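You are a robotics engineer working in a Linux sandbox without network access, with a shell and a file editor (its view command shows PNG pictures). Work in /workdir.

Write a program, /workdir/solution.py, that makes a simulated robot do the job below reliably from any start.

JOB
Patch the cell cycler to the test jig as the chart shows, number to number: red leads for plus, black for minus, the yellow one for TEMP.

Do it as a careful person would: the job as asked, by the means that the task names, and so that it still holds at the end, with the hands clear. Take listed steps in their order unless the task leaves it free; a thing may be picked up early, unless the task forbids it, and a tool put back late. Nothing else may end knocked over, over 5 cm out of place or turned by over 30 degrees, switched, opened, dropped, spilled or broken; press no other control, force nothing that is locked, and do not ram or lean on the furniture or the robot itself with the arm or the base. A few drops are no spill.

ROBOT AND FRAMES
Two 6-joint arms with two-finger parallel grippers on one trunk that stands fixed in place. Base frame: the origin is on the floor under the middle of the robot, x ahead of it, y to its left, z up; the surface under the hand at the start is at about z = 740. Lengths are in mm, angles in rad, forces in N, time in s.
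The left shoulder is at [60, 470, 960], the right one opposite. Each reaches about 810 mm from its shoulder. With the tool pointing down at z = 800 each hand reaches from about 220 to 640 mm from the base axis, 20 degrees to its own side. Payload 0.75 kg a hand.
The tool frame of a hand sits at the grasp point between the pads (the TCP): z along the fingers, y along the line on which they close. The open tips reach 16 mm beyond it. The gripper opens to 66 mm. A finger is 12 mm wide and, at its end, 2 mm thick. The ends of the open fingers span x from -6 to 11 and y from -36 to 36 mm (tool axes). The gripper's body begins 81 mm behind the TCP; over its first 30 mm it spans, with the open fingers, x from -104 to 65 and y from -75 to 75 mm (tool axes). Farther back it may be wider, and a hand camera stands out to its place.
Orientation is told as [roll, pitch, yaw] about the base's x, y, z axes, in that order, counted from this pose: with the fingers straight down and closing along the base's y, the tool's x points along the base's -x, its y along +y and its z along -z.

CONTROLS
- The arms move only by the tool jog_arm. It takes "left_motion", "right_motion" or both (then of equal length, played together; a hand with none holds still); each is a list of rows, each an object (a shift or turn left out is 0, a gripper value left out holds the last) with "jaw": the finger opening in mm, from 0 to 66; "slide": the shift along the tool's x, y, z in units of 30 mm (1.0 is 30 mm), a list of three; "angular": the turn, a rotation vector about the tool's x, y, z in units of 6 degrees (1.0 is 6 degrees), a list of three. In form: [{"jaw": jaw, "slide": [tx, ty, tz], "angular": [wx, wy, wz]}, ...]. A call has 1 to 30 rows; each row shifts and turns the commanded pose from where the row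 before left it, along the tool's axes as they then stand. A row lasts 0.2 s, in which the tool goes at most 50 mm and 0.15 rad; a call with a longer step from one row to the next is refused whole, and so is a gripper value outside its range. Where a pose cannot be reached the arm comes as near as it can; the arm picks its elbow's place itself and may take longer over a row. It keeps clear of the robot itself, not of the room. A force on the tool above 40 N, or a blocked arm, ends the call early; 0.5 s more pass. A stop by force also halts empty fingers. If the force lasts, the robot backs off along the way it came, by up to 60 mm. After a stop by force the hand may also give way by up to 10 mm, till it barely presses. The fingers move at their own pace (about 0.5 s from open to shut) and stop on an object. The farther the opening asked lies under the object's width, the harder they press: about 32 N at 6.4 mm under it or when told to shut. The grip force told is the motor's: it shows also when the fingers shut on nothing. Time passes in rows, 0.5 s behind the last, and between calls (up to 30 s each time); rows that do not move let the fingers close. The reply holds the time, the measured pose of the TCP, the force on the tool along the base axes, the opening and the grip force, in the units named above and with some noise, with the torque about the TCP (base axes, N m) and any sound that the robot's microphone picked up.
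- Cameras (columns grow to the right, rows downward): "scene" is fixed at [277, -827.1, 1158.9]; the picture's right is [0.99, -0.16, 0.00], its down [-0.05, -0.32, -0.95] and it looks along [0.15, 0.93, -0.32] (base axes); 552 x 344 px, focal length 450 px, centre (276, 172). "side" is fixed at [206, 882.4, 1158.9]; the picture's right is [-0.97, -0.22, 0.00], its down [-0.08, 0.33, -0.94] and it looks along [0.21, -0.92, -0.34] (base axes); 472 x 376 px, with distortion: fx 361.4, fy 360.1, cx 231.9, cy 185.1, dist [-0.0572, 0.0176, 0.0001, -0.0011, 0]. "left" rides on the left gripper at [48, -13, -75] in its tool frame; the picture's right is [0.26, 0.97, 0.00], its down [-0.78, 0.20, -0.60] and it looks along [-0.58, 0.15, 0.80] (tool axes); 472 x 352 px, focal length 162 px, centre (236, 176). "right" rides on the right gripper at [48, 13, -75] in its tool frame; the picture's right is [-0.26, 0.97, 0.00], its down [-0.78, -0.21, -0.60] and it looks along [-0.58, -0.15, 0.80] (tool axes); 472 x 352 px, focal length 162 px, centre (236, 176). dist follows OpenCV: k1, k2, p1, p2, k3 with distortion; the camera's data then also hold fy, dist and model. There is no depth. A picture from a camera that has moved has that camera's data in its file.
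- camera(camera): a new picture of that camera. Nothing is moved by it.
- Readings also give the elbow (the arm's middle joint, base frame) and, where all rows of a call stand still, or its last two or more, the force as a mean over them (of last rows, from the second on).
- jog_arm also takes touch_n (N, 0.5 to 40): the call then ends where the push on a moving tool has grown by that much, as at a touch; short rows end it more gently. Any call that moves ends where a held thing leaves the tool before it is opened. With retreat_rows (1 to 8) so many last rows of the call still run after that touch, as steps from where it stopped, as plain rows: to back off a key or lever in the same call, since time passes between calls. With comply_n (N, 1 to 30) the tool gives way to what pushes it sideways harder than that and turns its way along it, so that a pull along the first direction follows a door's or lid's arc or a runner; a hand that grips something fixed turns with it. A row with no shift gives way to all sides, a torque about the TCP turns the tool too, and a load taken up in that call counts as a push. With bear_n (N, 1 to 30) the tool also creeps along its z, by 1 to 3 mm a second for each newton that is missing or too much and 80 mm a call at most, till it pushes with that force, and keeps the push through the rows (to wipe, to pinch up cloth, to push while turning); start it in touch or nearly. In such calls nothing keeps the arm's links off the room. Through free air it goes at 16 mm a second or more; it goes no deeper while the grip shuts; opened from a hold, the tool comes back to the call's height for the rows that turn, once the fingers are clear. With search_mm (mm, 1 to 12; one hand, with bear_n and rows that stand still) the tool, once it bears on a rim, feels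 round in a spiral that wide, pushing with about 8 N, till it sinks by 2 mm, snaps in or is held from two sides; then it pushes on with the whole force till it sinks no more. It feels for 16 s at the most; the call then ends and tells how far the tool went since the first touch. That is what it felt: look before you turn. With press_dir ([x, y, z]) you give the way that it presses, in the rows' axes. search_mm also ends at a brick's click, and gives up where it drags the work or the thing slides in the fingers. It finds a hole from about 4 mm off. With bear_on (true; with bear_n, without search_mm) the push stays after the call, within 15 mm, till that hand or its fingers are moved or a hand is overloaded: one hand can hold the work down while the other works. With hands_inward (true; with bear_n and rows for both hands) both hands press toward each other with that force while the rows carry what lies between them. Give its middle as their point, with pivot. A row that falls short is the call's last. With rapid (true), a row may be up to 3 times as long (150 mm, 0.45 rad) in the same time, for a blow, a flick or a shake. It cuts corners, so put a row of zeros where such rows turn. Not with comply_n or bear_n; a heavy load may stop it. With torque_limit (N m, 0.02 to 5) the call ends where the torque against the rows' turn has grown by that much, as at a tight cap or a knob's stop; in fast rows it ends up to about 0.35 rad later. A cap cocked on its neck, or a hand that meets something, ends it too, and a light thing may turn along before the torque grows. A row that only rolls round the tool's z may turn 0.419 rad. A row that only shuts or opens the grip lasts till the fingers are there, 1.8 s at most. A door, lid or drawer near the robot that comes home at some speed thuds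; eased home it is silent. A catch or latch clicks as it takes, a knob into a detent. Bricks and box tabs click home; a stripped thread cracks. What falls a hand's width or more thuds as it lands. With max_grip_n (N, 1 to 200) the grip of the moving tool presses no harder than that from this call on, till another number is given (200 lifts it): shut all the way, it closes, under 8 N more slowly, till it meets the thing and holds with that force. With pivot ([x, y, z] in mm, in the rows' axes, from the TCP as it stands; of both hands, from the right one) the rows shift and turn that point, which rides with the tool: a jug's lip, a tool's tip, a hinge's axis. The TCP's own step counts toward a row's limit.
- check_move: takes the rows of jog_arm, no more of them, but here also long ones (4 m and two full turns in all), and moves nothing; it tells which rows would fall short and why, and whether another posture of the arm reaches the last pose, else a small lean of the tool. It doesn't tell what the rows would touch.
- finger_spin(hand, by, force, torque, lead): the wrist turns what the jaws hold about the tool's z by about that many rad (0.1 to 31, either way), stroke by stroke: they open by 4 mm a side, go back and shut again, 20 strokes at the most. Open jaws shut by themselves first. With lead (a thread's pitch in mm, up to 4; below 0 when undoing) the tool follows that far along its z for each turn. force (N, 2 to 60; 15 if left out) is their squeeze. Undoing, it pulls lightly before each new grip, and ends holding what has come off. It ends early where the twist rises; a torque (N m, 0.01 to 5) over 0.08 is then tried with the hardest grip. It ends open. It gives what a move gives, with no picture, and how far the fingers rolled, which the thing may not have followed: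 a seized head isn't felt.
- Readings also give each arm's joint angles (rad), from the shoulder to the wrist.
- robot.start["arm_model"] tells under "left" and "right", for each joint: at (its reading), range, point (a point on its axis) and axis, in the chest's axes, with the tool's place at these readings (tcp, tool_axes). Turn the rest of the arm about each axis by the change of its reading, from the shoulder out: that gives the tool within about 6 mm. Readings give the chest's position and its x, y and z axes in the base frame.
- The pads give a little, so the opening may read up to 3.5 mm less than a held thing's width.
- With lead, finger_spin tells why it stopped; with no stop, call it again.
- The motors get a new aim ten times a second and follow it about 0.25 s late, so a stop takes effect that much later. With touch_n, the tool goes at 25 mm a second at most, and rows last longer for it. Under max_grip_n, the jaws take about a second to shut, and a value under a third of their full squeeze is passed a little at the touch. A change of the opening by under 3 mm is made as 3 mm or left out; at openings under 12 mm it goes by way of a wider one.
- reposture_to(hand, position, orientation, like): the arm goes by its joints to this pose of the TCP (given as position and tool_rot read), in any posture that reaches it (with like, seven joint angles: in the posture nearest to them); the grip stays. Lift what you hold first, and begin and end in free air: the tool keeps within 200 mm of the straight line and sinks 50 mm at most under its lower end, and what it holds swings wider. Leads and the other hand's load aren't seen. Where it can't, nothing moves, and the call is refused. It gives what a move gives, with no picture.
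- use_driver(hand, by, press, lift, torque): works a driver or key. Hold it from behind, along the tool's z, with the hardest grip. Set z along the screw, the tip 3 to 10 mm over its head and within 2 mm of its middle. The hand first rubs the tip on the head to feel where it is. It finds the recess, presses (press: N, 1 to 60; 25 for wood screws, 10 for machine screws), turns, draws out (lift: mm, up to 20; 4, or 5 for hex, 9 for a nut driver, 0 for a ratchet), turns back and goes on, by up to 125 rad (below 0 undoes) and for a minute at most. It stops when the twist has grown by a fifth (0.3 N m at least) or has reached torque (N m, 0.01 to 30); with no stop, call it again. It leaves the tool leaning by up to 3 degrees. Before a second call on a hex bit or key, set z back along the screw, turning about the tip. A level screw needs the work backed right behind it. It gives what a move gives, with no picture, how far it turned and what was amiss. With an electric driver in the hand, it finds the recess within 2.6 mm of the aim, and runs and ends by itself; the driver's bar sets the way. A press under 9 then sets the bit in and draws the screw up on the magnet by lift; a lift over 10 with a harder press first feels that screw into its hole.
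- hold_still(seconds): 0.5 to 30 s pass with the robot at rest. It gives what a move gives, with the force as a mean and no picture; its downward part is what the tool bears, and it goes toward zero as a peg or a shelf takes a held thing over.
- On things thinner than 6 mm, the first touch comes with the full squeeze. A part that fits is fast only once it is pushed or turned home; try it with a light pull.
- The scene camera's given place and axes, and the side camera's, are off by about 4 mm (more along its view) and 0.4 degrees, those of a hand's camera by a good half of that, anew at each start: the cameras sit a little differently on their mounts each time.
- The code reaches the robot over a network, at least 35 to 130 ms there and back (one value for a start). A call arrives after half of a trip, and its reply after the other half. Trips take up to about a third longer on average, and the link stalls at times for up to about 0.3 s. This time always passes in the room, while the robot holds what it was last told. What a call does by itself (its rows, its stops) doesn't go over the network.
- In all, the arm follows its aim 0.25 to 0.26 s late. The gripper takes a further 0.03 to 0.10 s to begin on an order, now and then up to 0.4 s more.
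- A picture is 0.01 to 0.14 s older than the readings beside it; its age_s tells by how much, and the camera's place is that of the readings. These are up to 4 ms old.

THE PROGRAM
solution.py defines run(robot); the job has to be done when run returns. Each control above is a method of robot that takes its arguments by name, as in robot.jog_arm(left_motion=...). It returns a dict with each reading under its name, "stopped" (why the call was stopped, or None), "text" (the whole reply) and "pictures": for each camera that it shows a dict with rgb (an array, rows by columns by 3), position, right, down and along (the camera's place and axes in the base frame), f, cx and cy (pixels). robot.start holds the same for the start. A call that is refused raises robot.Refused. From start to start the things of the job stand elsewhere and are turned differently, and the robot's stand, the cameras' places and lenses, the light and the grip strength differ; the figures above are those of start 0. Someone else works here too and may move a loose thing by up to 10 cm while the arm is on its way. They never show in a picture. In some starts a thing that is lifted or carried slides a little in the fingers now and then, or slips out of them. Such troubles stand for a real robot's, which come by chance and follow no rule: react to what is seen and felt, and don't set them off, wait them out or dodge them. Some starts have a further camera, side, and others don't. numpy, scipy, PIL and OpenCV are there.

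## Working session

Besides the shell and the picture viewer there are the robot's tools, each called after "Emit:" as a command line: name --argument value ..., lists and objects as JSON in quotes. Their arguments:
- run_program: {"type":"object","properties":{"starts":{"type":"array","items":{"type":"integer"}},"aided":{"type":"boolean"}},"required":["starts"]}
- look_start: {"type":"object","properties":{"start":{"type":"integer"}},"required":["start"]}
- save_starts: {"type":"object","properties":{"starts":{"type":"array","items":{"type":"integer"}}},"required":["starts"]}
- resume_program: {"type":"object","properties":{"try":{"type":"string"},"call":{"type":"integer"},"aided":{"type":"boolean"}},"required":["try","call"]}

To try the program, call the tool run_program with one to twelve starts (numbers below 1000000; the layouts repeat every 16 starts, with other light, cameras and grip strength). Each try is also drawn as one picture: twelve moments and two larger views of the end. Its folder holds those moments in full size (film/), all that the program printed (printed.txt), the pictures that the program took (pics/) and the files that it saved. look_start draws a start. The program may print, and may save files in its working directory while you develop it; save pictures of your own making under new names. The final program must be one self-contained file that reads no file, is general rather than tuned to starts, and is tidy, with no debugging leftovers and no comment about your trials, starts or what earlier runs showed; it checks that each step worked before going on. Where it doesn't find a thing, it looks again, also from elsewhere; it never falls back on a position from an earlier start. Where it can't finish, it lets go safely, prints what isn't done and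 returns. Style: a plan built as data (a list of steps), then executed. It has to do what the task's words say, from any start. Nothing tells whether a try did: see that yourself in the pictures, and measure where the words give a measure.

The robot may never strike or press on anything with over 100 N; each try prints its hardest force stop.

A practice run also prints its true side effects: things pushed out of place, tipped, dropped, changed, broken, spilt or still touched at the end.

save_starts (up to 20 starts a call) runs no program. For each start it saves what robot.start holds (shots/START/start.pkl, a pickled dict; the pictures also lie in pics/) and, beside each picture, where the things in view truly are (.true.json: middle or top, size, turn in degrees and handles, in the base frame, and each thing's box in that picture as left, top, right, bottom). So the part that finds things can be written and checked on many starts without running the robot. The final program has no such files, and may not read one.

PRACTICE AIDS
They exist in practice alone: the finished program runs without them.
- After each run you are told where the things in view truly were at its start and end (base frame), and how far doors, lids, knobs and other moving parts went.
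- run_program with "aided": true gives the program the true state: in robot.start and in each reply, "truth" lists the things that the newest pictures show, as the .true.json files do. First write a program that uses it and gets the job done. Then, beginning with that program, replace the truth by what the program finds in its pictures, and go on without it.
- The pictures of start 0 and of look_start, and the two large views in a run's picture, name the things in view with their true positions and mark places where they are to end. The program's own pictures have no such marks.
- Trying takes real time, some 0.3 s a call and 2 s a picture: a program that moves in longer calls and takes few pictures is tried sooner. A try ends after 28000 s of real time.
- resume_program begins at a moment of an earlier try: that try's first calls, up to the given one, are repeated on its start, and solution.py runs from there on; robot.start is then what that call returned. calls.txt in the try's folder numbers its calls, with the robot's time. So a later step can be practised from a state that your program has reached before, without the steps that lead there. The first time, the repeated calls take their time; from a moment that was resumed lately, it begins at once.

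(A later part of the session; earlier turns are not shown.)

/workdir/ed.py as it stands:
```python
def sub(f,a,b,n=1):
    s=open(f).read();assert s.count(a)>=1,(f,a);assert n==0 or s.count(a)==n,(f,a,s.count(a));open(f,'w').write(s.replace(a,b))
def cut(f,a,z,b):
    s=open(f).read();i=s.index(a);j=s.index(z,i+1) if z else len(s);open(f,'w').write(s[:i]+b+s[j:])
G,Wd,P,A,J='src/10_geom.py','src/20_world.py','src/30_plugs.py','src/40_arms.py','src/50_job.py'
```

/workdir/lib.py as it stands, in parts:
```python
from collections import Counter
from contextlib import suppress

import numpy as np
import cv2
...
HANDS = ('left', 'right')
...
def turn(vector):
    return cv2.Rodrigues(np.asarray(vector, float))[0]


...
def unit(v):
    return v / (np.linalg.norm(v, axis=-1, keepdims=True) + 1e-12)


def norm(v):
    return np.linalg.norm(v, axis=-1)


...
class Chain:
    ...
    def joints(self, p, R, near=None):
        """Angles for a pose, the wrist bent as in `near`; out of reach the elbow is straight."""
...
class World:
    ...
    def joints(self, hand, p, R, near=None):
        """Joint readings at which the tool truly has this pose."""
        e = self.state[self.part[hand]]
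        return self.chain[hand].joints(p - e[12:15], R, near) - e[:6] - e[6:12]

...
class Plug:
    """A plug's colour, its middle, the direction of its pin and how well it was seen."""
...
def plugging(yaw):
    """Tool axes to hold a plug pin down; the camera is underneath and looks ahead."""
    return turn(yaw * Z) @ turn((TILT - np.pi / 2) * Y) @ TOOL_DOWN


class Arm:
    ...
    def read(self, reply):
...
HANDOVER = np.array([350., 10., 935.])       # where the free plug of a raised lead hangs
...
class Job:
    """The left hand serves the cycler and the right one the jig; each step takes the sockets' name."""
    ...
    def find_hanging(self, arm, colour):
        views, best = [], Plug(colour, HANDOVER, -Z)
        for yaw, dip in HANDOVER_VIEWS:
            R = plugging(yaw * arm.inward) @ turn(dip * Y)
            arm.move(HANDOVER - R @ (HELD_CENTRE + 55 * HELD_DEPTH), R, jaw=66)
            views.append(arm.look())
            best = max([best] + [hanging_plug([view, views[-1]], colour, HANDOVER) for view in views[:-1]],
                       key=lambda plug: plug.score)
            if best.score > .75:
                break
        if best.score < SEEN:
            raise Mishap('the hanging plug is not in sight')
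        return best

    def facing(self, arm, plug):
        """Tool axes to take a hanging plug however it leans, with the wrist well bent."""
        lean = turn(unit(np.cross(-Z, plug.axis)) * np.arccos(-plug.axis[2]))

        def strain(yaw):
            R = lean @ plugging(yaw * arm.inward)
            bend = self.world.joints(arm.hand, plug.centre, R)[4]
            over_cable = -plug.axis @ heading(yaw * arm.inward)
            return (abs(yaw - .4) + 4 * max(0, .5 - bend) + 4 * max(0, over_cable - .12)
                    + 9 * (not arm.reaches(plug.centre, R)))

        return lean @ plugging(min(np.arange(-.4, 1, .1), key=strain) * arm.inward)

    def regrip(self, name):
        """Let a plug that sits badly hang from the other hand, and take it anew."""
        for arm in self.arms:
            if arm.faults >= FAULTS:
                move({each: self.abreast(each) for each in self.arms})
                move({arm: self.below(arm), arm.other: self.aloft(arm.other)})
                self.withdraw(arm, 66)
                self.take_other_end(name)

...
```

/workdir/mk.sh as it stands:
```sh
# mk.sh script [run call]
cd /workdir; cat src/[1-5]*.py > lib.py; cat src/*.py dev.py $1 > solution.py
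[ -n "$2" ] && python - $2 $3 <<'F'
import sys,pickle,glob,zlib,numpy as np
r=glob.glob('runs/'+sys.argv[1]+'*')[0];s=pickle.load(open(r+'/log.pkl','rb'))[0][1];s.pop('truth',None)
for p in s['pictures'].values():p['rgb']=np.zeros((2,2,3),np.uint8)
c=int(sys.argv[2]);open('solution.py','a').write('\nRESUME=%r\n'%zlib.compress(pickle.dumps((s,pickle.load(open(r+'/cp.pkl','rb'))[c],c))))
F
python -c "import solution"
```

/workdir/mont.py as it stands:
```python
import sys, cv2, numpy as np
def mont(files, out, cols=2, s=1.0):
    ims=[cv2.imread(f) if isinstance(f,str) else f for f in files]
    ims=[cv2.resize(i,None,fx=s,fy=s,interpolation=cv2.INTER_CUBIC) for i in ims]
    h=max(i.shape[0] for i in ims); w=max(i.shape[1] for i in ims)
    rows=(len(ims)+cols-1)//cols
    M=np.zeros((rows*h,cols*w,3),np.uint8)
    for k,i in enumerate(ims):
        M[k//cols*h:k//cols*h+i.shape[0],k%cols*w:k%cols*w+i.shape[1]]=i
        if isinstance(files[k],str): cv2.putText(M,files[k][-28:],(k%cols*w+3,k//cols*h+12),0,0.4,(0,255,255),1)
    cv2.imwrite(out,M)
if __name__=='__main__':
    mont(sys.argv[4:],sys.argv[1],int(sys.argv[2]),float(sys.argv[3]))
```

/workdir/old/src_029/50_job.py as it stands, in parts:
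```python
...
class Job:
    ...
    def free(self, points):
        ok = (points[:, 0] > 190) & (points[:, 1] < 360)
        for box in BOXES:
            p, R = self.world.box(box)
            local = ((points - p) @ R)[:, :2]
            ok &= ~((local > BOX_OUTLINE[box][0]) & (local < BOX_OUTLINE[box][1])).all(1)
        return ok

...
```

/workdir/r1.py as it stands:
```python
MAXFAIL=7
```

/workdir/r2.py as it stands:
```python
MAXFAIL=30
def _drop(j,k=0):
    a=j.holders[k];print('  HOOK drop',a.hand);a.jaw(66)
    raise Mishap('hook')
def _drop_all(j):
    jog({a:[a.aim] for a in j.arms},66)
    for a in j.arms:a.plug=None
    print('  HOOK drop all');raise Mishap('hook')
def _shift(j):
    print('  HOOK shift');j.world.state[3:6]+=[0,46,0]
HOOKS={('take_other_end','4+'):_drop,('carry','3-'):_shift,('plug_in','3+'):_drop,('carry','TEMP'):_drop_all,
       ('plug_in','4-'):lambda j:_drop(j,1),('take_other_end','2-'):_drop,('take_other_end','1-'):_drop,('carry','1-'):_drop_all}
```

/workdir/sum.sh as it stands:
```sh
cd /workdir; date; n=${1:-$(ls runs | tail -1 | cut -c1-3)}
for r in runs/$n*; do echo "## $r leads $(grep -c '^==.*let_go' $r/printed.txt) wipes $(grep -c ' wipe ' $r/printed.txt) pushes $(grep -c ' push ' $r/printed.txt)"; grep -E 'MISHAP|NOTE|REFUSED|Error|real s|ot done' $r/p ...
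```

```bash
cd /workdir && grep -B8 -A4 'NOTE 904' runs/035_start2/printed.txt | cut -c1-150; grep -B4 -A6 'NOTE 192' runs/035_start2/printed.txt | cut -c1-150;grep -B4 -A8 'NOTE 197' runs/035_start5/printed.txt | cut -c1-150; grep -B5 'hanging plug is not' runs/035_start7/printed.txt | cut -c1-150; python - <<'EOF'
from dbg import *
for r,h,a,b in (('035_start2','right',898,906),('035_start2','left',186,196),('035_start5','left',192,207)):
    for x in pickle.load(open(f'runs/{r}/joints.pkl','rb')):
        if x[0]==h and a<=x[1]<=b:print(x[1],x[6][-3],x[2],x[3])
EOF
```

```text
  follow 883 [365.3  11.9 926.5] [ 7.8 -2.5 -0.7] [  6.2 -10.5] 1.22
  follow 885 [367.1  12.  926.9] [ 7.4 -1.9 -0.4] [ 5.5 -6.5] 1.21
  settle 889 [-0.6  0.6 -0.5]
  grip left (array([11.4,  0. ,  2.7, -0. , -3.2]), 1.21) 10.2
== 1- regrip 891 892
  hang 899 [347.   12.  956.2] [26.7 26.5] 0.68 [] 0.2
  hang 899 [336.5  11.8 954.2] [-2.8 33.8] 1.12 [] 0.3
  hang 901 [335.2  11.3 954.7] [ 3.4 33. ] 0.87 [] 0.3
  NOTE 904 jog_arm None ['right hand out of reach, approached as far as the arm can: row 12 (row 12: joint 6 at its end (1 is at the shoulder); short 
  follow 907 [339.9  14.7 954. ] [ 3.4  2.9 -0.2] [-1.3 30.9] 1.32
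  NOTE 908 jog_arm None ['right hand out of reach, approached as far as the arm can: row 2 (row 2: joint 6 at its end (1 is at the shoulder); short by
  follow 911 [339.   14.3 953.7] [ 3.5  2.7 -0.8] [ 0.4 31.5] 1.32
  NOTE 912 jog_arm None ['right hand out of reach, approached as far as the arm can: row 2 (row 2: joint 6 at its end (1 is at the shoulder); short by
  follow 187 [344.5   1.7 959.3] [ 4.3 -6.5 -1. ] [-30.1 -26.9] 1.28
  follow 189 [343.2   3.8 959.3] [ 2.4 -3.7 -1.9] [-29.9 -26.2] 1.32
  settle 190 [ 0.7  0.3 -0.1]
  grip left (array([10.6,  0. ,  3.8, -0. , -0.6]), 1.32) 10.2
  NOTE 192 jog_arm None ['left hand out of reach, approached as far as the arm can: row 6 (row 6: joint 4 at its end (1 is at the shoulder); short by 
== 3+ regrip 194 195
== 3+ carry 194 195
  NOTE 195 jog_arm None ['left hand out of reach, approached as far as the arm can: row 5 (row 5: joint 4 at its end (1 is at the shoulder); short by 
== 3+ plug_in 206 207
  check 207 left (array([10.7,  0.2,  3. , -0.5, -0. ]), 0.82) 10.2 trim 1
  wipe l -3,-3,1/4 -1,1,-8/4 -0,0,-21/5 => [-0.9  0.1 -7.3] F10 OK trim -0
== 3+ recover 185 186
== 3+ take_lead 191 192
== 3+ take_other_end 191 192
  hang 194 [339.6  -2.  955.6] [-25.5 -30.4] 1.3 [] 0.2
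  NOTE 197 jog_arm None ["left hand out of reach, approached as far as the arm can: row 7 (row 7: the arm can't take that pose from this posture; shor
  follow 200 [341.2  -6.1 956.2] [ 1.5 -4.1  0.6] [-25.9 -30.9] 1.07
  follow 202 [342.7  -4.1 956.1] [ 2.4 -0.8 -1.5] [-26.1 -30.7] 1.36
  settle 204 [-0.7 -0.5  1. ]
  grip left (array([10.9,  0. ,  3.3, -0. ,  0.3]), 1.36) 10.3
  NOTE 206 jog_arm None ["left hand out of reach, approached as far as the arm can: row 5 (row 5: the arm can't take that pose from this posture; shor
== 3+ regrip 208 209
== 3+ carry 208 209
== 3+ plug_in 213 214
== 3+ take_lead 192 193
== 3+ take_other_end 192 193
  hang 195 [366.  -29.5 919.4] [ -2.2 -11. ] 0.85 [] 0.2
  follow 199 [368.7 -26.7 912. ] [ 2.7  2.8 -7.3] [-1.6 -8.9] 0.05

MISHAP 3+ 199 200 3+: the hanging plug is not where it was seen
--
== 4- take_lead 555 556
== 4- take_other_end 555 556
  hang 558 [363.6  10.6 944. ] [16.3  6.7] 0.78 [] 0.2
  follow 562 [362.3   8.3 941.5] [-1.3 -2.2 -2.5] [16.4  6.5] 0.04

MISHAP 4- 562 563 4-: the hanging plug is not where it was seen
898 move [ 1.4   0.48  1.51 -0.98  1.1   1.81] [ 1.41  0.47  1.5  -0.99  1.11  1.81]
900 move [ 1.16  0.2   1.82 -0.5   0.53  0.83] [ 1.15  0.16  1.81 -0.5   0.52  0.81]
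902 move [ 1.14  0.45  1.23 -0.19  1.23  0.78] [ 1.14  0.45  1.21 -0.19  1.24  0.79]
904 move [ 1.21  0.24  2.08 -2.26  0.47  3.05] [ 1.22  0.32  2.15  0.57 -0.78  0.27]
905 jog [ 1.21  0.24  2.08 -2.26  0.47  3.05] [ 1.21  0.22  2.07 -2.26  0.47  3.05]
186 move [ 0.85  0.19  2.13  2.26  0.54 -1.65] [ 0.84  0.19  2.13  2.27  0.56 -1.66]
188 move [ 0.85  0.25  2.02  2.2   0.51 -1.58] [ 0.85  0.25  2.01  2.2   0.51 -1.58]
190 settle [ 0.85  0.26  2.01  2.19  0.51 -1.57] [ 0.85  0.26  2.    2.2   0.53 -1.58]
191 jaw [ 0.85  0.26  2.01  2.19  0.52 -1.58] [ 0.85  0.26  2.    2.2   0.53 -1.58]
192 move [ 1.    0.18  2.    3.    0.06 -2.42] [ 1.29  0.26  1.8   1.94 -0.75 -1.43]
193 jog [ 1.    0.17  2.    3.02  0.06 -2.44] [ 1.    0.15  1.99  3.    0.06 -2.42]
195 move [ 0.98  0.17  2.02  3.08  0.01 -2.52] [ 0.87  0.25  2.11  1.49 -0.61 -0.97]
192 travel [ 0.93 -0.28  2.7  -1.62  0.82  2.29] [ 0.93 -0.29  2.7  -1.62  0.82  2.29]
193 move [ 1.38  0.43  1.61 -1.03  1.15  1.83] [ 1.39  0.42  1.59 -1.03  1.16  1.82]
195 move [ 1.12  0.16  1.88 -0.53  0.59  0.79] [ 1.12  0.12  1.88 -0.52  0.58  0.78]
197 move [ 1.    0.14  2.05  0.79  0.05 -0.27] [ 0.94  0.22  2.14 -0.5  -0.42  1.21]
198 jog [ 1.    0.14  2.06  0.79  0.05 -0.28] [ 1.    0.12  2.05  0.79  0.05 -0.27]
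201 move [ 0.93  0.27  2.04 -0.59 -0.38  1.3 ] [ 0.92  0.27  2.03 -0.58 -0.39  1.3 ]
203 settle [ 0.93  0.28  2.03 -0.59 -0.38  1.3 ] [ 0.92  0.28  2.02 -0.58 -0.39  1.3 ]
204 settle [ 0.92  0.28  2.04 -0.59 -0.39  1.3 ] [ 0.92  0.28  2.04 -0.58 -0.39  1.3 ]
205 jaw [ 0.92  0.28  2.04 -0.59 -0.39  1.3 ] [ 0.92  0.28  2.04 -0.58 -0.39  1.3 ]
206 move [ 1.04  0.22  2.02  0.24 -0.13  0.41] [ 1.29  0.27  1.79  1.88 -0.71 -1.38]
207 jog [ 1.04  0.22  2.01  0.3  -0.12  0.36] [ 1.04  0.2   2.01  0.24 -0.13  0.41]
```

```bash
cd /workdir && cat > e9.py <<'EOF'
from ed import *
cut(J,"    def facing","    def regrip","""    def facing(self, arm, plug):
        \"\"\"Tool axes to take a hanging plug, with the wrist well bent and the gripper off the cable.
        Some of a sideways lean may be left for the closing fingers to right.\"\"\"
        ways = []
        for yaw, left in product(np.arange(-.4, 1, .1), (0, .35, .7, 1)):
            ahead, side, _ = turn(yaw * arm.inward * Z).T
            axis = unit(plug.axis - left * (plug.axis @ side) * side)
            R = turn(unit(np.cross(-Z, axis)) * np.arccos(-axis[2])) @ plugging(yaw * arm.inward)
            roll, bend = self.world.joints(arm.hand, plug.centre, R)[3:5]
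            excess = np.maximum(0, [.5 - bend, abs(roll + .8) - 1, -axis @ ahead - .12]).sum()
            ways.append((abs(yaw - .4) + 2 * norm(axis - plug.axis) + 4 * excess, R))
        return min(ways, key=lambda way: way[0])[1]

""")
sub(J,"best.score > .75","best.score > .88")
sub(G,"from contextlib import suppress\n","from contextlib import suppress\nfrom itertools import product\n")
EOF
python e9.py; sh mk.sh r2.py; python - <<'EOF'
from dbg import *
from types import SimpleNamespace as S
seen=set()
for f in glob.glob('runs/0[23]*/log.pkl'):
    n=f.split('start')[1].split('/')[0]
    if n in seen or int(n)<16:continue
    seen.add(n);d=pickle.load(open(f,'rb'))[0][1];print(n,[(round(d['pictures'][h]['f']),d['pictures'][h].get('dist'),d['pictures'][h]['cx']) for h in HANDS])
print([(round(d['pictures'][h]['f']),d['pictures'][h].get('dist')) for s in range(16) for d in [pickle.load(open(f'shots/{s}/start.pkl','rb'))] for h in HANDS[:1]])
j=Job(S(start=d))
for a in ((0,0),(3,3),(-7,-7),(-30,-27),(-25,27),(3,-33),(3,33),(30,0),(-30,0),(25,-25),(25,25)):
    p=Plug('red',HANDOVER+[0,0,15],unit(np.r_[a,-50.]));R=j.facing(j.arms[0],p);print(a,j.world.joints('left',p.centre,R)[3:],np.degrees(np.arcsin(R.T@p.axis)[1]).round())
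EOF
```

```text
32 [(162, None, 236.0), (162, None, 236.0)]
33 [(162, None, 236.0), (162, None, 236.0)]
[(162, None), (162, None), (162, None), (162, None), (162, None), (162, None), (162, None), (162, None), (162, None), (162, None), (162, None), (162, None), (162, None), (162, None), (162, None), (162, None)]
(0, 0) [-1.32  0.7   1.79] 0.0
(3, 3) [-1.35  0.76  1.77] -0.0
(-7, -7) [-1.23  0.55  1.83] 0.0
(-30, -27) [-0.49  0.52  1.35] -10.0
(-25, 27) [-0.91  2.12  0.99] -0.0
(3, -33) [-1.69  0.81  2.79] 0.0
(3, 33) [-1.07  1.23  1.13] -0.0
(30, 0) [-1.81  1.27  2.27] -0.0
(-30, 0) [0.15 0.53 0.35] 0.0
(25, -25) [-1.74  1.24  2.75] 0.0
(25, 25) [-1.58  1.11  1.6 ] -0.0
```

```bash
cd /workdir && cat > e10.py <<'EOF'
from ed import *
sub(J,"roll, bend = self.world.joints(arm.hand, plug.centre, R)[3:5]","roll, bend, spin = self.world.joints(arm.hand, plug.centre, R)[3:]")
sub(J,"abs(roll + .8) - 1, -axis","abs(roll + .8) - 1, spin - 2.3, -axis")
sub(G,"from collections import Counter\n",'''"""Patch the cell cycler to the test jig, number to number: red for plus, black for minus, yellow for TEMP.

For each lead, one hand picks a plug off the table and raises it, and the other takes the plug that then
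hangs free. The left hand plugs into the cycler and the right one into the jig: each wipes its pin over
the socket until it catches, and pushes until it snaps. The hand cameras find the boxes and plugs, and
every picture that shows sockets also corrects the arms' readings. Lengths are in mm, angles in rad.
"""
from collections import Counter
''')
EOF
python e10.py; cat src/*.py > /tmp/s.py; awk 'length>120{print FILENAME": "FNR": "length}' src/*.py; python - <<'EOF'
import re,collections
s=open('/tmp/s.py').read();c=collections.Counter(re.findall(r'[A-Za-z_]\w*',s))
print([n for n in re.findall(r'def (\w+)',s)+re.findall(r'^([A-Z_]+)\b',s,re.M) if c[n]<2], len(s.split('\n')))
EOF
sh mk.sh r1.py
```

```text
['run'] 1355
```

Emit:
run_program --starts '[48,49,50,51,52,53,54,55,56,57,59,61]'

```text
start 48: the program ran to its end; ended at 980 s after 620 calls; force stops 0; side effects: none; picture: runs/036_start48/film.png
truly, at the start (base frame, mm): red lead middle [297.0, 329.0, 742.0]; red plug middle [412.0, 335.0, 746.0], turned 85.0 degrees; red plug middle [409.0, 302.0, 746.0], turned 85.0 degrees; black lead middle [304.0, 254.0, 742.0]; black plug middle [418.0, 265.0, 746.0], turned 88.0 degrees; black plug middle [417.0, 232.0, 746.0], turned 88.0 degrees; red lead middle [312.0, 187.0, 742.0]; red plug middle [425.0, 200.0, 746.0], turned 88.0 degrees; red plug middle [425.0, 167.0, 746.0], turned 88.0 degrees; black lead middle [284.0, 102.0, 742.0]; black plug middle [397.0, 129.0, 746.0], turned 97.0 degrees; black plug middle [397.0, 96.0, 746.0], turned 90.0 degrees; yellow lead middle [296.0, 57.0, 743.0]; yellow plug middle [407.0, 63.0, 746.0], turned 82.0 degrees; yellow plug middle [411.0, 29.0, 746.0], turned 84.0 degrees;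 red lead middle [312.0, -16.0, 742.0]
truly, at the end (base frame, mm): red lead middle [605.0, 52.0, 855.0]; red plug middle [582.0, -85.0, 794.0], turned -52.0 degrees; red plug middle [552.0, 185.0, 819.0], turned -91.0 degrees; black lead middle [560.0, 50.0, 858.0]; black plug middle [540.0, -87.0, 794.0], turned -52.0 degrees; black plug middle [510.0, 185.0, 819.0], turned -93.0 degrees; red lead middle [606.0, 99.0, 851.0]; red plug middle [581.0, -39.0, 794.0], turned -49.0 degrees; red plug middle [552.0, 231.0, 819.0], turned -86.0 degrees; black lead middle [562.0, 4.0, 858.0]; black plug middle [542.0, -133.0, 794.0], turned -50.0 degrees; black plug middle [510.0, 139.0, 819.0], turned -98.0 degrees; yellow lead middle [582.0, -41.0, 858.0]; yellow plug middle [564.0, -178.0, 794.0], turned -34.0 degrees; yellow plug middle [530.0, 93.0, 819.0], turned -121.0 degrees; red lead middle [605.0, 146.0, 847.0]

start 49: the program ran to its end; ended at 971 s after 624 calls; force stops 0; side effects: none; picture: runs/036_start49/film.png
truly, at the start (base frame, mm): red lead middle [311.0, 314.0, 742.0]; red plug middle [425.0, 331.0, 746.0], turned 90.0 degrees; red plug middle [425.0, 298.0, 746.0], turned 90.0 degrees; black lead middle [321.0, 259.0, 742.0]; black plug middle [436.0, 264.0, 746.0], turned 84.0 degrees; black plug middle [432.0, 231.0, 746.0], turned 84.0 degrees; red lead middle [273.0, 190.0, 742.0]; red plug middle [387.0, 198.0, 746.0], turned 86.0 degrees; red plug middle [384.0, 165.0, 746.0], turned 86.0 degrees; black lead middle [320.0, 121.0, 742.0]; black plug middle [434.0, 130.0, 746.0], turned 86.0 degrees; black plug middle [432.0, 97.0, 746.0], turned 86.0 degrees; yellow lead middle [291.0, 42.0, 742.0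]; yellow plug middle [404.0, 62.0, 746.0], turned 91.0 degrees; yellow plug middle [405.0, 29.0, 746.0], turned 91.0 degrees; red lead middle [299.0, -20.0, 742.0]
truly, at the end (base frame, mm): red lead middle [593.0, 46.0, 852.0]; red plug middle [562.0, -93.0, 794.0], turned -53.0 degrees; red plug middle [552.0, 185.0, 819.0], turned -94.0 degrees; black lead middle [552.0, 47.0, 854.0]; black plug middle [520.0, -90.0, 794.0], turned -46.0 degrees; black plug middle [510.0, 185.0, 819.0], turned -93.0 degrees; red lead middle [596.0, 94.0, 848.0]; red plug middle [565.0, -47.0, 794.0], turned -48.0 degrees; red plug middle [552.0, 231.0, 819.0], turned -85.0 degrees; black lead middle [550.0, 0.0, 854.0]; black plug middle [518.0, -136.0, 794.0], turned -51.0 degrees; black plug middle [510.0, 139.0, 819.0], turned -98.0 degrees; yellow lead middle [568.0, -47.0, 857.0]; yellow plug middle [535.0, -183.0, 794.0], turned -49.0 degrees; yellow plug middle [530.0, 93.0, 819.0], turned -102.0 degrees; red lead middle [597.0, 142.0, 844.0]

start 50: the program ran to its end; ended at 1026 s after 698 calls; force stops 0; side effects: none; picture: runs/036_start50/film.png
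truly, at the start (base frame, mm): red lead middle [318.0, 293.0, 742.0]; red plug middle [427.0, 329.0, 746.0], turned 100.0 degrees; red plug middle [433.0, 296.0, 746.0], turned 100.0 degrees; black lead middle [321.0, 242.0, 742.0]; black plug middle [434.0, 260.0, 746.0], turned 91.0 degrees; black plug middle [435.0, 227.0, 746.0], turned 91.0 degrees; red lead middle [297.0, 183.0, 742.0]; red plug middle [411.0, 197.0, 746.0], turned 89.0 degrees; red plug middle [410.0, 164.0, 746.0], turned 89.0 degrees; black lead middle [307.0, 109.0, 742.0]; black plug middle [419.0, 131.0, 746.0], turned 93.0 degrees; black plug middle [421.0, 98.0, 746.0], turned 93.0 degrees; yellow lead middle [290.0, 37.0, 742.0]; yellow plug middle [401.0, 65.0, 746.0], turned 96.0 degrees; yellow plug middle [404.0, 32.0, 746.0], turned 96.0 degrees; red lead middle [312.0, -16.0, 742.0]
truly, at the end (base frame, mm): red lead middle [589.0, 46.0, 852.0]; red plug middle [550.0, -90.0, 794.0], turned -51.0 degrees; red plug middle [552.0, 185.0, 819.0], turned -90.0 degrees; black lead middle [544.0, 45.0, 853.0]; black plug middle [508.0, -93.0, 794.0], turned -51.0 degrees; black plug middle [510.0, 185.0, 819.0], turned -91.0 degrees; red lead middle [588.0, 93.0, 846.0]; red plug middle [546.0, -44.0, 794.0], turned -43.0 degrees; red plug middle [552.0, 231.0, 819.0], turned -87.0 degrees; black lead middle [546.0, -1.0, 854.0]; black plug middle [512.0, -139.0, 794.0], turned -47.0 degrees; black plug middle [510.0, 139.0, 819.0], turned -97.0 degrees; yellow lead middle [569.0, -47.0, 858.0]; yellow plug middle [535.0, -183.0, 794.0], turned -50.0 degrees; yellow plug middle [530.0, 93.0, 819.0], turned -98.0 degrees; red lead middle [586.0, 140.0, 841.0]

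start 51: the program ran to its end; ended at 1220 s after 748 calls; force stops 0; side effects: none; picture: runs/036_start51/film.png
truly, at the start (base frame, mm): red lead middle [284.0, 322.0, 742.0]; red plug middle [398.0, 333.0, 746.0], turned 87.0 degrees; red plug middle [396.0, 300.0, 746.0], turned 87.0 degrees; black lead middle [282.0, 248.0, 742.0]; black plug middle [395.0, 269.0, 746.0], turned 92.0 degrees; black plug middle [396.0, 236.0, 746.0], turned 92.0 degrees; red lead middle [314.0, 188.0, 742.0]; red plug middle [428.0, 207.0, 746.0], turned 91.0 degrees; red plug middle [428.0, 174.0, 746.0], turned 91.0 degrees; black lead middle [308.0, 89.0, 744.0]; black plug middle [416.0, 135.0, 746.0], turned 106.0 degrees; black plug middle [418.0, 104.0, 746.0], turned 100.0 degrees; yellow lead middle [270.0, 40.0, 743.0]; yellow plug middle [379.0, 63.0, 746.0], turned 97.0 degrees; yellow plug middle [387.0, 31.0, 746.0], turned 90.0 degrees; red lead middle [268.0, -27.0, 742.0]
truly, at the end (base frame, mm): red lead middle [606.0, 56.0, 854.0]; red plug middle [578.0, -76.0, 794.0], turned -50.0 degrees; red plug middle [552.0, 185.0, 819.0], turned -92.0 degrees; black lead middle [562.0, 10.0, 855.0]; black plug middle [535.0, -121.0, 794.0], turned -52.0 degrees; black plug middle [510.0, 139.0, 819.0], turned -94.0 degrees; red lead middle [608.0, 104.0, 850.0]; red plug middle [579.0, -30.0, 794.0], turned -45.0 degrees; red plug middle [552.0, 231.0, 819.0], turned -87.0 degrees; black lead middle [564.0, 58.0, 852.0]; black plug middle [536.0, -75.0, 794.0], turned -42.0 degrees; black plug middle [510.0, 185.0, 819.0], turned -96.0 degrees; yellow lead middle [582.0, -37.0, 858.0]; yellow plug middle [554.0, -167.0, 794.0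], turned -50.0 degrees; yellow plug middle [530.0, 93.0, 819.0], turned -98.0 degrees; red lead middle [608.0, 151.0, 844.0]

start 52: the program ran to its end; ended at 1036 s after 648 calls; force stops 0; side effects: none; picture: runs/036_start52/film.png
truly, at the start (base frame, mm): red lead middle [324.0, 311.0, 742.0]; red plug middle [437.0, 331.0, 746.0], turned 92.0 degrees; red plug middle [438.0, 298.0, 746.0], turned 92.0 degrees; black lead middle [312.0, 248.0, 742.0]; black plug middle [425.0, 264.0, 746.0], turned 90.0 degrees; black plug middle [425.0, 232.0, 746.0], turned 90.0 degrees; red lead middle [277.0, 181.0, 742.0]; red plug middle [390.0, 202.0, 746.0], turned 92.0 degrees; red plug middle [391.0, 169.0, 746.0], turned 92.0 degrees; black lead middle [277.0, 121.0, 742.0]; black plug middle [390.0, 139.0, 746.0], turned 91.0 degrees; black plug middle [390.0, 106.0, 746.0], turned 91.0 degrees; yellow lead middle [313.0, 58.0, 742.0]; yellow plug middle [426.0, 75.0, 746.0], turned 90.0 degrees; yellow plug middle [426.0, 43.0, 746.0], turned 90.0 degrees; red lead middle [312.0, -16.0, 742.0]
truly, at the end (base frame, mm): red lead middle [586.0, 47.0, 852.0]; red plug middle [542.0, -87.0, 794.0], turned -50.0 degrees; red plug middle [552.0, 185.0, 819.0], turned -93.0 degrees; black lead middle [543.0, 46.0, 854.0]; black plug middle [500.0, -88.0, 794.0], turned -50.0 degrees; black plug middle [510.0, 185.0, 819.0], turned -92.0 degrees; red lead middle [587.0, 94.0, 847.0]; red plug middle [541.0, -41.0, 794.0], turned -42.0 degrees; red plug middle [552.0, 231.0, 819.0], turned -90.0 degrees; black lead middle [543.0, 0.0, 855.0]; black plug middle [501.0, -134.0, 794.0], turned -47.0 degrees; black plug middle [510.0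, 139.0, 819.0], turned -97.0 degrees; yellow lead middle [564.0, -47.0, 859.0]; yellow plug middle [522.0, -179.0, 794.0], turned -46.0 degrees; yellow plug middle [530.0, 93.0, 819.0], turned -101.0 degrees; red lead middle [586.0, 141.0, 843.0]

start 53: the program ran to its end; ended at 1097 s after 748 calls; force stops 0; side effects: none; picture: runs/036_start53/film.png
truly, at the start (base frame, mm): red lead middle [303.0, 323.0, 742.0]; red plug middle [417.0, 330.0, 746.0], turned 85.0 degrees; red plug middle [414.0, 297.0, 746.0], turned 85.0 degrees; black lead middle [312.0, 248.0, 742.0]; black plug middle [425.0, 265.0, 746.0], turned 90.0 degrees; black plug middle [425.0, 232.0, 746.0], turned 90.0 degrees; red lead middle [315.0, 179.0, 742.0]; red plug middle [428.0, 197.0, 746.0], turned 91.0 degrees; red plug middle [428.0, 164.0, 746.0], turned 91.0 degrees; black lead middle [314.0, 111.0, 742.0]; black plug middle [426.0, 132.0, 746.0], turned 92.0 degrees; black plug middle [428.0, 99.0, 746.0], turned 92.0 degrees; yellow lead middle [312.0, 50.0, 742.0]; yellow plug middle [425.0, 67.0, 746.0], turned 90.0 degrees; yellow plug middle [425.0, 34.0, 746.0], turned 90.0 degrees; red lead middle [311.0, -9.0, 742.0]
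truly, at the end (base frame, mm): red lead middle [612.0, 58.0, 854.0]; red plug middle [589.0, -74.0, 794.0], turned -52.0 degrees; red plug middle [552.0, 185.0, 819.0], turned -88.0 degrees; black lead middle [567.0, 57.0, 861.0]; black plug middle [547.0, -73.0, 794.0], turned -50.0 degrees; black plug middle [510.0, 185.0, 819.0], turned -92.0 degrees; red lead middle [614.0, 107.0, 849.0]; red plug middle [590.0, -28.0, 794.0], turned -47.0 degrees; red plug middle [552.0, 231.0, 819.0], turned -87.0 degrees; black lead middle [569.0, 12.0, 855.0]; black plug middle [546.0, -119.0, 794.0], turned -46.0 degrees; black plug middle [510.0, 139.0, 819.0], turned -96.0 degrees; yellow lead middle [586.0, -33.0, 857.0]; yellow plug middle [565.0, -165.0, 794.0], turned -44.0 degrees; yellow plug middle [530.0, 93.0, 819.0], turned -98.0 degrees; red lead middle [614.0, 153.0, 845.0]

start 54: the program ran to its end; ended at 1041 s after 681 calls; force stops 0; side effects: none; picture: runs/036_start54/film.png
truly, at the start (base frame, mm): red lead middle [276.0, 321.0, 742.0]; red plug middle [390.0, 334.0, 746.0], turned 88.0 degrees; red plug middle [389.0, 301.0, 746.0], turned 88.0 degrees; black lead middle [292.0, 260.0, 742.0]; black plug middle [407.0, 263.0, 746.0], turned 83.0 degrees; black plug middle [403.0, 230.0, 746.0], turned 83.0 degrees; red lead middle [310.0, 176.0, 742.0]; red plug middle [423.0, 195.0, 746.0], turned 91.0 degrees; red plug middle [424.0, 162.0, 746.0], turned 91.0 degrees; black lead middle [324.0, 120.0, 742.0]; black plug middle [438.0, 132.0, 746.0], turned 87.0 degrees; black plug middle [436.0, 99.0, 746.0], turned 87.0 degrees; yellow lead middle [325.0, 50.0, 742.0]; yellow plug middle [438.0, 66.0, 746.0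], turned 90.0 degrees; yellow plug middle [438.0, 33.0, 746.0], turned 90.0 degrees; red lead middle [297.0, -24.0, 742.0]
truly, at the end (base frame, mm): red lead middle [602.0, 52.0, 852.0]; red plug middle [574.0, -83.0, 794.0], turned -46.0 degrees; red plug middle [552.0, 185.0, 819.0], turned -104.0 degrees; black lead middle [559.0, 53.0, 861.0]; black plug middle [533.0, -77.0, 794.0], turned -52.0 degrees; black plug middle [510.0, 185.0, 819.0], turned -93.0 degrees; red lead middle [607.0, 100.0, 849.0]; red plug middle [581.0, -38.0, 794.0], turned -49.0 degrees; red plug middle [552.0, 231.0, 819.0], turned -86.0 degrees; black lead middle [558.0, 8.0, 855.0]; black plug middle [526.0, -122.0, 794.0], turned -51.0 degrees; black plug middle [510.0, 139.0, 819.0], turned -101.0 degrees; yellow lead middle [573.0, -39.0, 855.0]; yellow plug middle [539.0, -171.0, 794.0], turned -35.0 degrees; yellow plug middle [530.0, 93.0, 819.0], turned -115.0 degrees; red lead middle [609.0, 148.0, 844.0]

start 55: the program ran to its end; ended at 1152 s after 760 calls; force stops 0; side effects: none; picture: runs/036_start55/film.png
truly, at the start (base frame, mm): red lead middle [291.0, 320.0, 742.0]; red plug middle [406.0, 328.0, 746.0], turned 85.0 degrees; red plug middle [403.0, 295.0, 746.0], turned 85.0 degrees; black lead middle [312.0, 248.0, 742.0]; black plug middle [425.0, 264.0, 746.0], turned 90.0 degrees; black plug middle [425.0, 232.0, 746.0], turned 90.0 degrees; red lead middle [307.0, 183.0, 742.0]; red plug middle [420.0, 200.0, 746.0], turned 90.0 degrees; red plug middle [420.0, 167.0, 746.0], turned 90.0 degrees; black lead middle [308.0, 114.0, 743.0]; black plug middle [418.0, 136.0, 746.0], turned 89.0 degrees; black plug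 middle [424.0, 102.0, 746.0], turned 93.0 degrees; yellow lead middle [261.0, 95.0, 743.0]; yellow plug middle [370.0, 59.0, 746.0], turned 68.0 degrees; yellow plug middle [356.0, 31.0, 746.0], turned 64.0 degrees; red lead middle [350.0, -20.0, 742.0]
truly, at the end (base frame, mm): red lead middle [612.0, 100.0, 850.0]; red plug middle [597.0, -41.0, 794.0], turned -40.0 degrees; red plug middle [552.0, 231.0, 819.0], turned -102.0 degrees; black lead middle [565.0, 51.0, 860.0]; black plug middle [556.0, -87.0, 794.0], turned -51.0 degrees; black plug middle [510.0, 185.0, 819.0], turned -92.0 degrees; red lead middle [612.0, 146.0, 847.0]; red plug middle [596.0, 5.0, 794.0], turned -45.0 degrees; red plug middle [552.0, 277.0, 819.0], turned -84.0 degrees; black lead middle [545.0, 7.0, 824.0]; black plug middle [557.0, -133.0, 794.0], turned 54.0 degrees; black plug middle [510.0, 139.0, 819.0], turned 82.0 degrees; yellow lead middle [584.0, -40.0, 859.0]; yellow plug middle [577.0, -179.0, 794.0], turned -40.0 degrees; yellow plug middle [530.0, 93.0, 819.0], turned -115.0 degrees; red lead middle [608.0, 54.0, 852.0]

start 56: the program ran to its end; ended at 1010 s after 632 calls; force stops 0; side effects: none; picture: runs/036_start56/film.png
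truly, at the start (base frame, mm): red lead middle [301.0, 338.0, 742.0]; red plug middle [415.0, 331.0, 746.0], turned 78.0 degrees; red plug middle [408.0, 298.0, 746.0], turned 78.0 degrees; black lead middle [312.0, 248.0, 742.0]; black plug middle [425.0, 265.0, 746.0], turned 90.0 degrees; black plug middle [425.0, 232.0, 746.0], turned 90.0 degrees; red lead middle [276.0, 200.0, 742.0]; red plug middle [391.0, 200.0, 746.0], turned 81.0 degrees; red plug middle [386.0, 167.0, 746.0], turned 81.0 degrees; black lead middle [296.0, 106.0, 742.0]; black plug middle [408.0, 130.0, 746.0], turned 94.0 degrees; black plug middle [411.0, 97.0, 746.0], turned 94.0 degrees; yellow lead middle [297.0, 54.0, 742.0]; yellow plug middle [411.0, 67.0, 746.0], turned 88.0 degrees; yellow plug middle [410.0, 34.0, 746.0], turned 88.0 degrees; red lead middle [272.0, -27.0, 742.0]
truly, at the end (base frame, mm): red lead middle [608.0, 98.0, 853.0]; red plug middle [590.0, -43.0, 794.0], turned -49.0 degrees; red plug middle [552.0, 231.0, 819.0], turned -85.0 degrees; black lead middle [563.0, 51.0, 854.0]; black plug middle [547.0, -89.0, 794.0], turned -42.0 degrees; black plug middle [510.0, 185.0, 819.0], turned -108.0 degrees; red lead middle [609.0, 145.0, 850.0]; red plug middle [591.0, 3.0, 794.0], turned -45.0 degrees; red plug middle [552.0, 277.0, 819.0], turned -80.0 degrees; black lead middle [564.0, 4.0, 854.0]; black plug middle [547.0, -135.0, 794.0], turned -50.0 degrees; black plug middle [510.0, 139.0, 819.0], turned -96.0 degrees; yellow lead middle [581.0, -42.0, 855.0]; yellow plug middle [566.0, -181.0, 794.0], turned -53.0 degrees; yellow plug middle [530.0, 93.0, 819.0], turned -97.0 degrees; red lead middle [608.0, 52.0, 853.0]

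start 57: the program ran to its end; ended at 951 s after 605 calls; force stops 0; side effects: none; picture: runs/036_start57/film.png
truly, at the start (base frame, mm): red lead middle [319.0, 325.0, 742.0]; red plug middle [433.0, 336.0, 746.0], turned 87.0 degrees; red plug middle [432.0, 303.0, 746.0], turned 87.0 degrees; black lead middle [319.0, 238.0, 742.0]; black plug middle [431.0, 260.0, 746.0], turned 93.0 degrees; black plug middle [433.0, 227.0, 746.0], turned 93.0 degrees; red lead middle [281.0, 184.0, 742.0]; red plug middle [394.0, 198.0, 746.0], turned 88.0 degrees; red plug middle [393.0, 165.0, 746.0], turned 88.0 degrees; black lead middle [315.0, 121.0, 742.0]; black plug middle [429.0, 130.0, 746.0], turned 86.0 degrees; black plug middle [427.0, 97.0, 746.0], turned 86.0 degrees; yellow lead middle [299.0, 43.0, 742.0]; yellow plug middle [413.0, 62.0, 746.0], turned 91.0 degrees; yellow plug middle [413.0, 29.0, 746.0], turned 91.0 degrees; red lead middle [306.0, -19.0, 742.0]
truly, at the end (base frame, mm): red lead middle [589.0, 48.0, 852.0]; red plug middle [548.0, -85.0, 794.0], turned -50.0 degrees; red plug middle [552.0, 185.0, 819.0], turned -92.0 degrees; black lead middle [545.0, 47.0, 854.0]; black plug middle [506.0, -87.0, 794.0], turned -47.0 degrees; black plug middle [510.0, 185.0, 819.0], turned -94.0 degrees; red lead middle [589.0, 95.0, 847.0]; red plug middle [545.0, -39.0, 794.0], turned -45.0 degrees; red plug middle [552.0, 231.0, 819.0], turned -87.0 degrees; black lead middle [546.0, 1.0, 856.0]; black plug middle [508.0, -133.0, 794.0], turned -49.0 degrees; black plug middle [510.0, 139.0, 819.0], turned -98.0 degrees; yellow lead middle [567.0, -45.0, 859.0]; yellow plug middle [530.0, -178.0, 794.0],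 turned -50.0 degrees; yellow plug middle [530.0, 93.0, 819.0], turned -115.0 degrees; red lead middle [588.0, 142.0, 842.0]

start 59: the program ran to its end; ended at 975 s after 620 calls; force stops 0; side effects: none; picture: runs/036_start59/film.png
truly, at the start (base frame, mm): red lead middle [311.0, 314.0, 742.0]; red plug middle [425.0, 331.0, 746.0], turned 90.0 degrees; red plug middle [425.0, 298.0, 746.0], turned 90.0 degrees; black lead middle [311.0, 256.0, 742.0]; black plug middle [425.0, 267.0, 746.0], turned 87.0 degrees; black plug middle [424.0, 234.0, 746.0], turned 87.0 degrees; red lead middle [305.0, 182.0, 742.0]; red plug middle [419.0, 195.0, 746.0], turned 88.0 degrees; red plug middle [418.0, 162.0, 746.0], turned 88.0 degrees; black lead middle [312.0, 116.0, 742.0]; black plug middle [425.0, 133.0, 746.0], turned 90.0 degrees; black plug middle [425.0, 100.0, 746.0], turned 90.0 degrees; yellow lead middle [323.0, 47.0, 742.0]; yellow plug middle [436.0, 61.0, 746.0], turned 89.0 degrees; yellow plug middle [436.0, 28.0, 746.0], turned 89.0 degrees; red lead middle [312.0, -16.0, 742.0]
truly, at the end (base frame, mm): red lead middle [609.0, 56.0, 854.0]; red plug middle [587.0, -78.0, 795.0], turned -53.0 degrees; red plug middle [552.0, 185.0, 819.0], turned -90.0 degrees; black lead middle [565.0, 55.0, 861.0]; black plug middle [545.0, -76.0, 794.0], turned -50.0 degrees; black plug middle [510.0, 185.0, 819.0], turned -94.0 degrees; red lead middle [612.0, 104.0, 849.0]; red plug middle [590.0, -32.0, 794.0], turned -47.0 degrees; red plug middle [552.0, 231.0, 819.0], turned -86.0 degrees; black lead middle [566.0, 11.0, 854.0]; black plug middle [542.0, -121.0, 794.0], turned -47.0 degrees; black plug middle [510.0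, 139.0, 819.0], turned -96.0 degrees; yellow lead middle [580.0, -36.0, 855.0]; yellow plug middle [559.0, -169.0, 794.0], turned -51.0 degrees; yellow plug middle [530.0, 93.0, 819.0], turned -113.0 degrees; red lead middle [613.0, 151.0, 846.0]

start 61: the program ran to its end; ended at 994 s after 620 calls; force stops 0; side effects: none; picture: runs/036_start61/film.png
truly, at the start (base frame, mm): red lead middle [280.0, 319.0, 742.0]; red plug middle [394.0, 334.0, 746.0], turned 89.0 degrees; red plug middle [393.0, 301.0, 746.0], turned 89.0 degrees; black lead middle [313.0, 246.0, 742.0]; black plug middle [426.0, 261.0, 746.0], turned 89.0 degrees; black plug middle [426.0, 228.0, 746.0], turned 89.0 degrees; red lead middle [280.0, 167.0, 742.0]; red plug middle [391.0, 196.0, 746.0], turned 97.0 degrees; red plug middle [394.0, 163.0, 746.0], turned 97.0 degrees; black lead middle [301.0, 117.0, 742.0]; black plug middle [416.0, 128.0, 746.0], turned 87.0 degrees; black plug middle [414.0, 95.0, 746.0], turned 87.0 degrees; yellow lead middle [291.0, 56.0, 742.0]; yellow plug middle [405.0, 63.0, 746.0], turned 85.0 degrees; yellow plug middle [403.0, 30.0, 746.0], turned 85.0 degrees; red lead middle [279.0, -24.0, 742.0]
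truly, at the end (base frame, mm): red lead middle [604.0, 54.0, 852.0]; red plug middle [576.0, -81.0, 794.0], turned -54.0 degrees; red plug middle [552.0, 185.0, 819.0], turned -90.0 degrees; black lead middle [559.0, 52.0, 856.0]; black plug middle [534.0, -83.0, 794.0], turned -49.0 degrees; black plug middle [510.0, 185.0, 819.0], turned -91.0 degrees; red lead middle [604.0, 101.0, 847.0]; red plug middle [573.0, -35.0, 794.0], turned -45.0 degrees; red plug middle [552.0, 231.0, 819.0], turned -87.0 degrees; black lead middle [560.0, 5.0, 857.0]; black plug middle [537.0, -129.0, 794.0], turned -49.0 degrees; black plug middle [510.0, 139.0, 819.0], turned -105.0 degrees; yellow lead middle [583.0, -39.0, 858.0]; yellow plug middle [560.0, -174.0, 794.0], turned -37.0 degrees; yellow plug middle [530.0, 93.0, 819.0], turned -115.0 degrees; red lead middle [602.0, 148.0, 843.0]
```

```bash
cd /workdir && sh sum.sh 036 20
```

```text
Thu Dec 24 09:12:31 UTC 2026
## runs/036_start48 leads 9 wipes 19 pushes 18
real s 1333
## runs/036_start49 leads 9 wipes 20 pushes 18
real s 1300
## runs/036_start50 leads 9 wipes 23 pushes 18
real s 1405
## runs/036_start51 leads 9 wipes 23 pushes 18
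MISHAP 3- 517 518 3-: the pin did not find the hole in the jig
MISHAP 3- 536 537 3-: a plug has shifted in the fingers
real s 1650
## runs/036_start52 leads 9 wipes 19 pushes 19
real s 1364
## runs/036_start53 leads 9 wipes 24 pushes 18
real s 1509
## runs/036_start54 leads 9 wipes 21 pushes 18
real s 1398
## runs/036_start55 leads 9 wipes 23 pushes 18
real s 1613
## runs/036_start56 leads 9 wipes 18 pushes 18
MISHAP 1+ 30 31 1+: another lead lies against the plug
real s 1325
## runs/036_start57 leads 9 wipes 18 pushes 18
real s 1233
## runs/036_start59 leads 9 wipes 18 pushes 18
real s 1240
## runs/036_start61 leads 9 wipes 18 pushes 18
MISHAP 1- 556 557 1-: the fingers missed the plug
real s 1233
```

```bash
cd /workdir && ls && ls runs | tail -15 && sh sum.sh 036 | head -80
```

```text
dbg.py
dev.py
e1.py
e10.py
e2.py
e3.py
e4.py
e5.py
e6.py
e7.py
e8.py
e9.py
ed.py
fin.py
jl.py
kin.py
last.sh
lib.py
mk.sh
mont.py
multi.py
old
ortho.py
pics
plot.py
r1.py
r2.py
runs
seeks.py
shots
show.py
solution.py
src
start0
sum.sh
t1.py
t10.py
t11.py
t12.py
t13.py
t14.py
t15.py
t16.py
t17.py
t18.py
t19.py
t2.py
t20.py
t21.py
t22.py
t3.py
t4.py
t5.py
t6.py
t7.py
t8.py
t9.py
v
wj.py
wp.py
035_start2
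035_start5
035_start7
036_start48
036_start49
036_start50
036_start51
036_start52
036_start53
036_start54
036_start55
036_start56
036_start57
036_start59
036_start61
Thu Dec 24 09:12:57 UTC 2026
## runs/036_start48 leads 9 wipes 19 pushes 18
real s 1333
## runs/036_start49 leads 9 wipes 20 pushes 18
real s 1300
## runs/036_start50 leads 9 wipes 23 pushes 18
real s 1405
## runs/036_start51 leads 9 wipes 23 pushes 18
MISHAP 3- 517 518 3-: the pin did not find the hole in the jig
MISHAP 3- 536 537 3-: a plug has shifted in the fingers
real s 1650
## runs/036_start52 leads 9 wipes 19 pushes 19
real s 1364
## runs/036_start53 leads 9 wipes 24 pushes 18
real s 1509
## runs/036_start54 leads 9 wipes 21 pushes 18
real s 1398
## runs/036_start55 leads 9 wipes 23 pushes 18
real s 1613
## runs/036_start56 leads 9 wipes 18 pushes 18
MISHAP 1+ 30 31 1+: another lead lies against the plug
real s 1325
## runs/036_start57 leads 9 wipes 18 pushes 18
real s 1233
## runs/036_start59 leads 9 wipes 18 pushes 18
real s 1240
## runs/036_start61 leads 9 wipes 18 pushes 18
MISHAP 1- 556 557 1-: the fingers missed the plug
real s 1233
```

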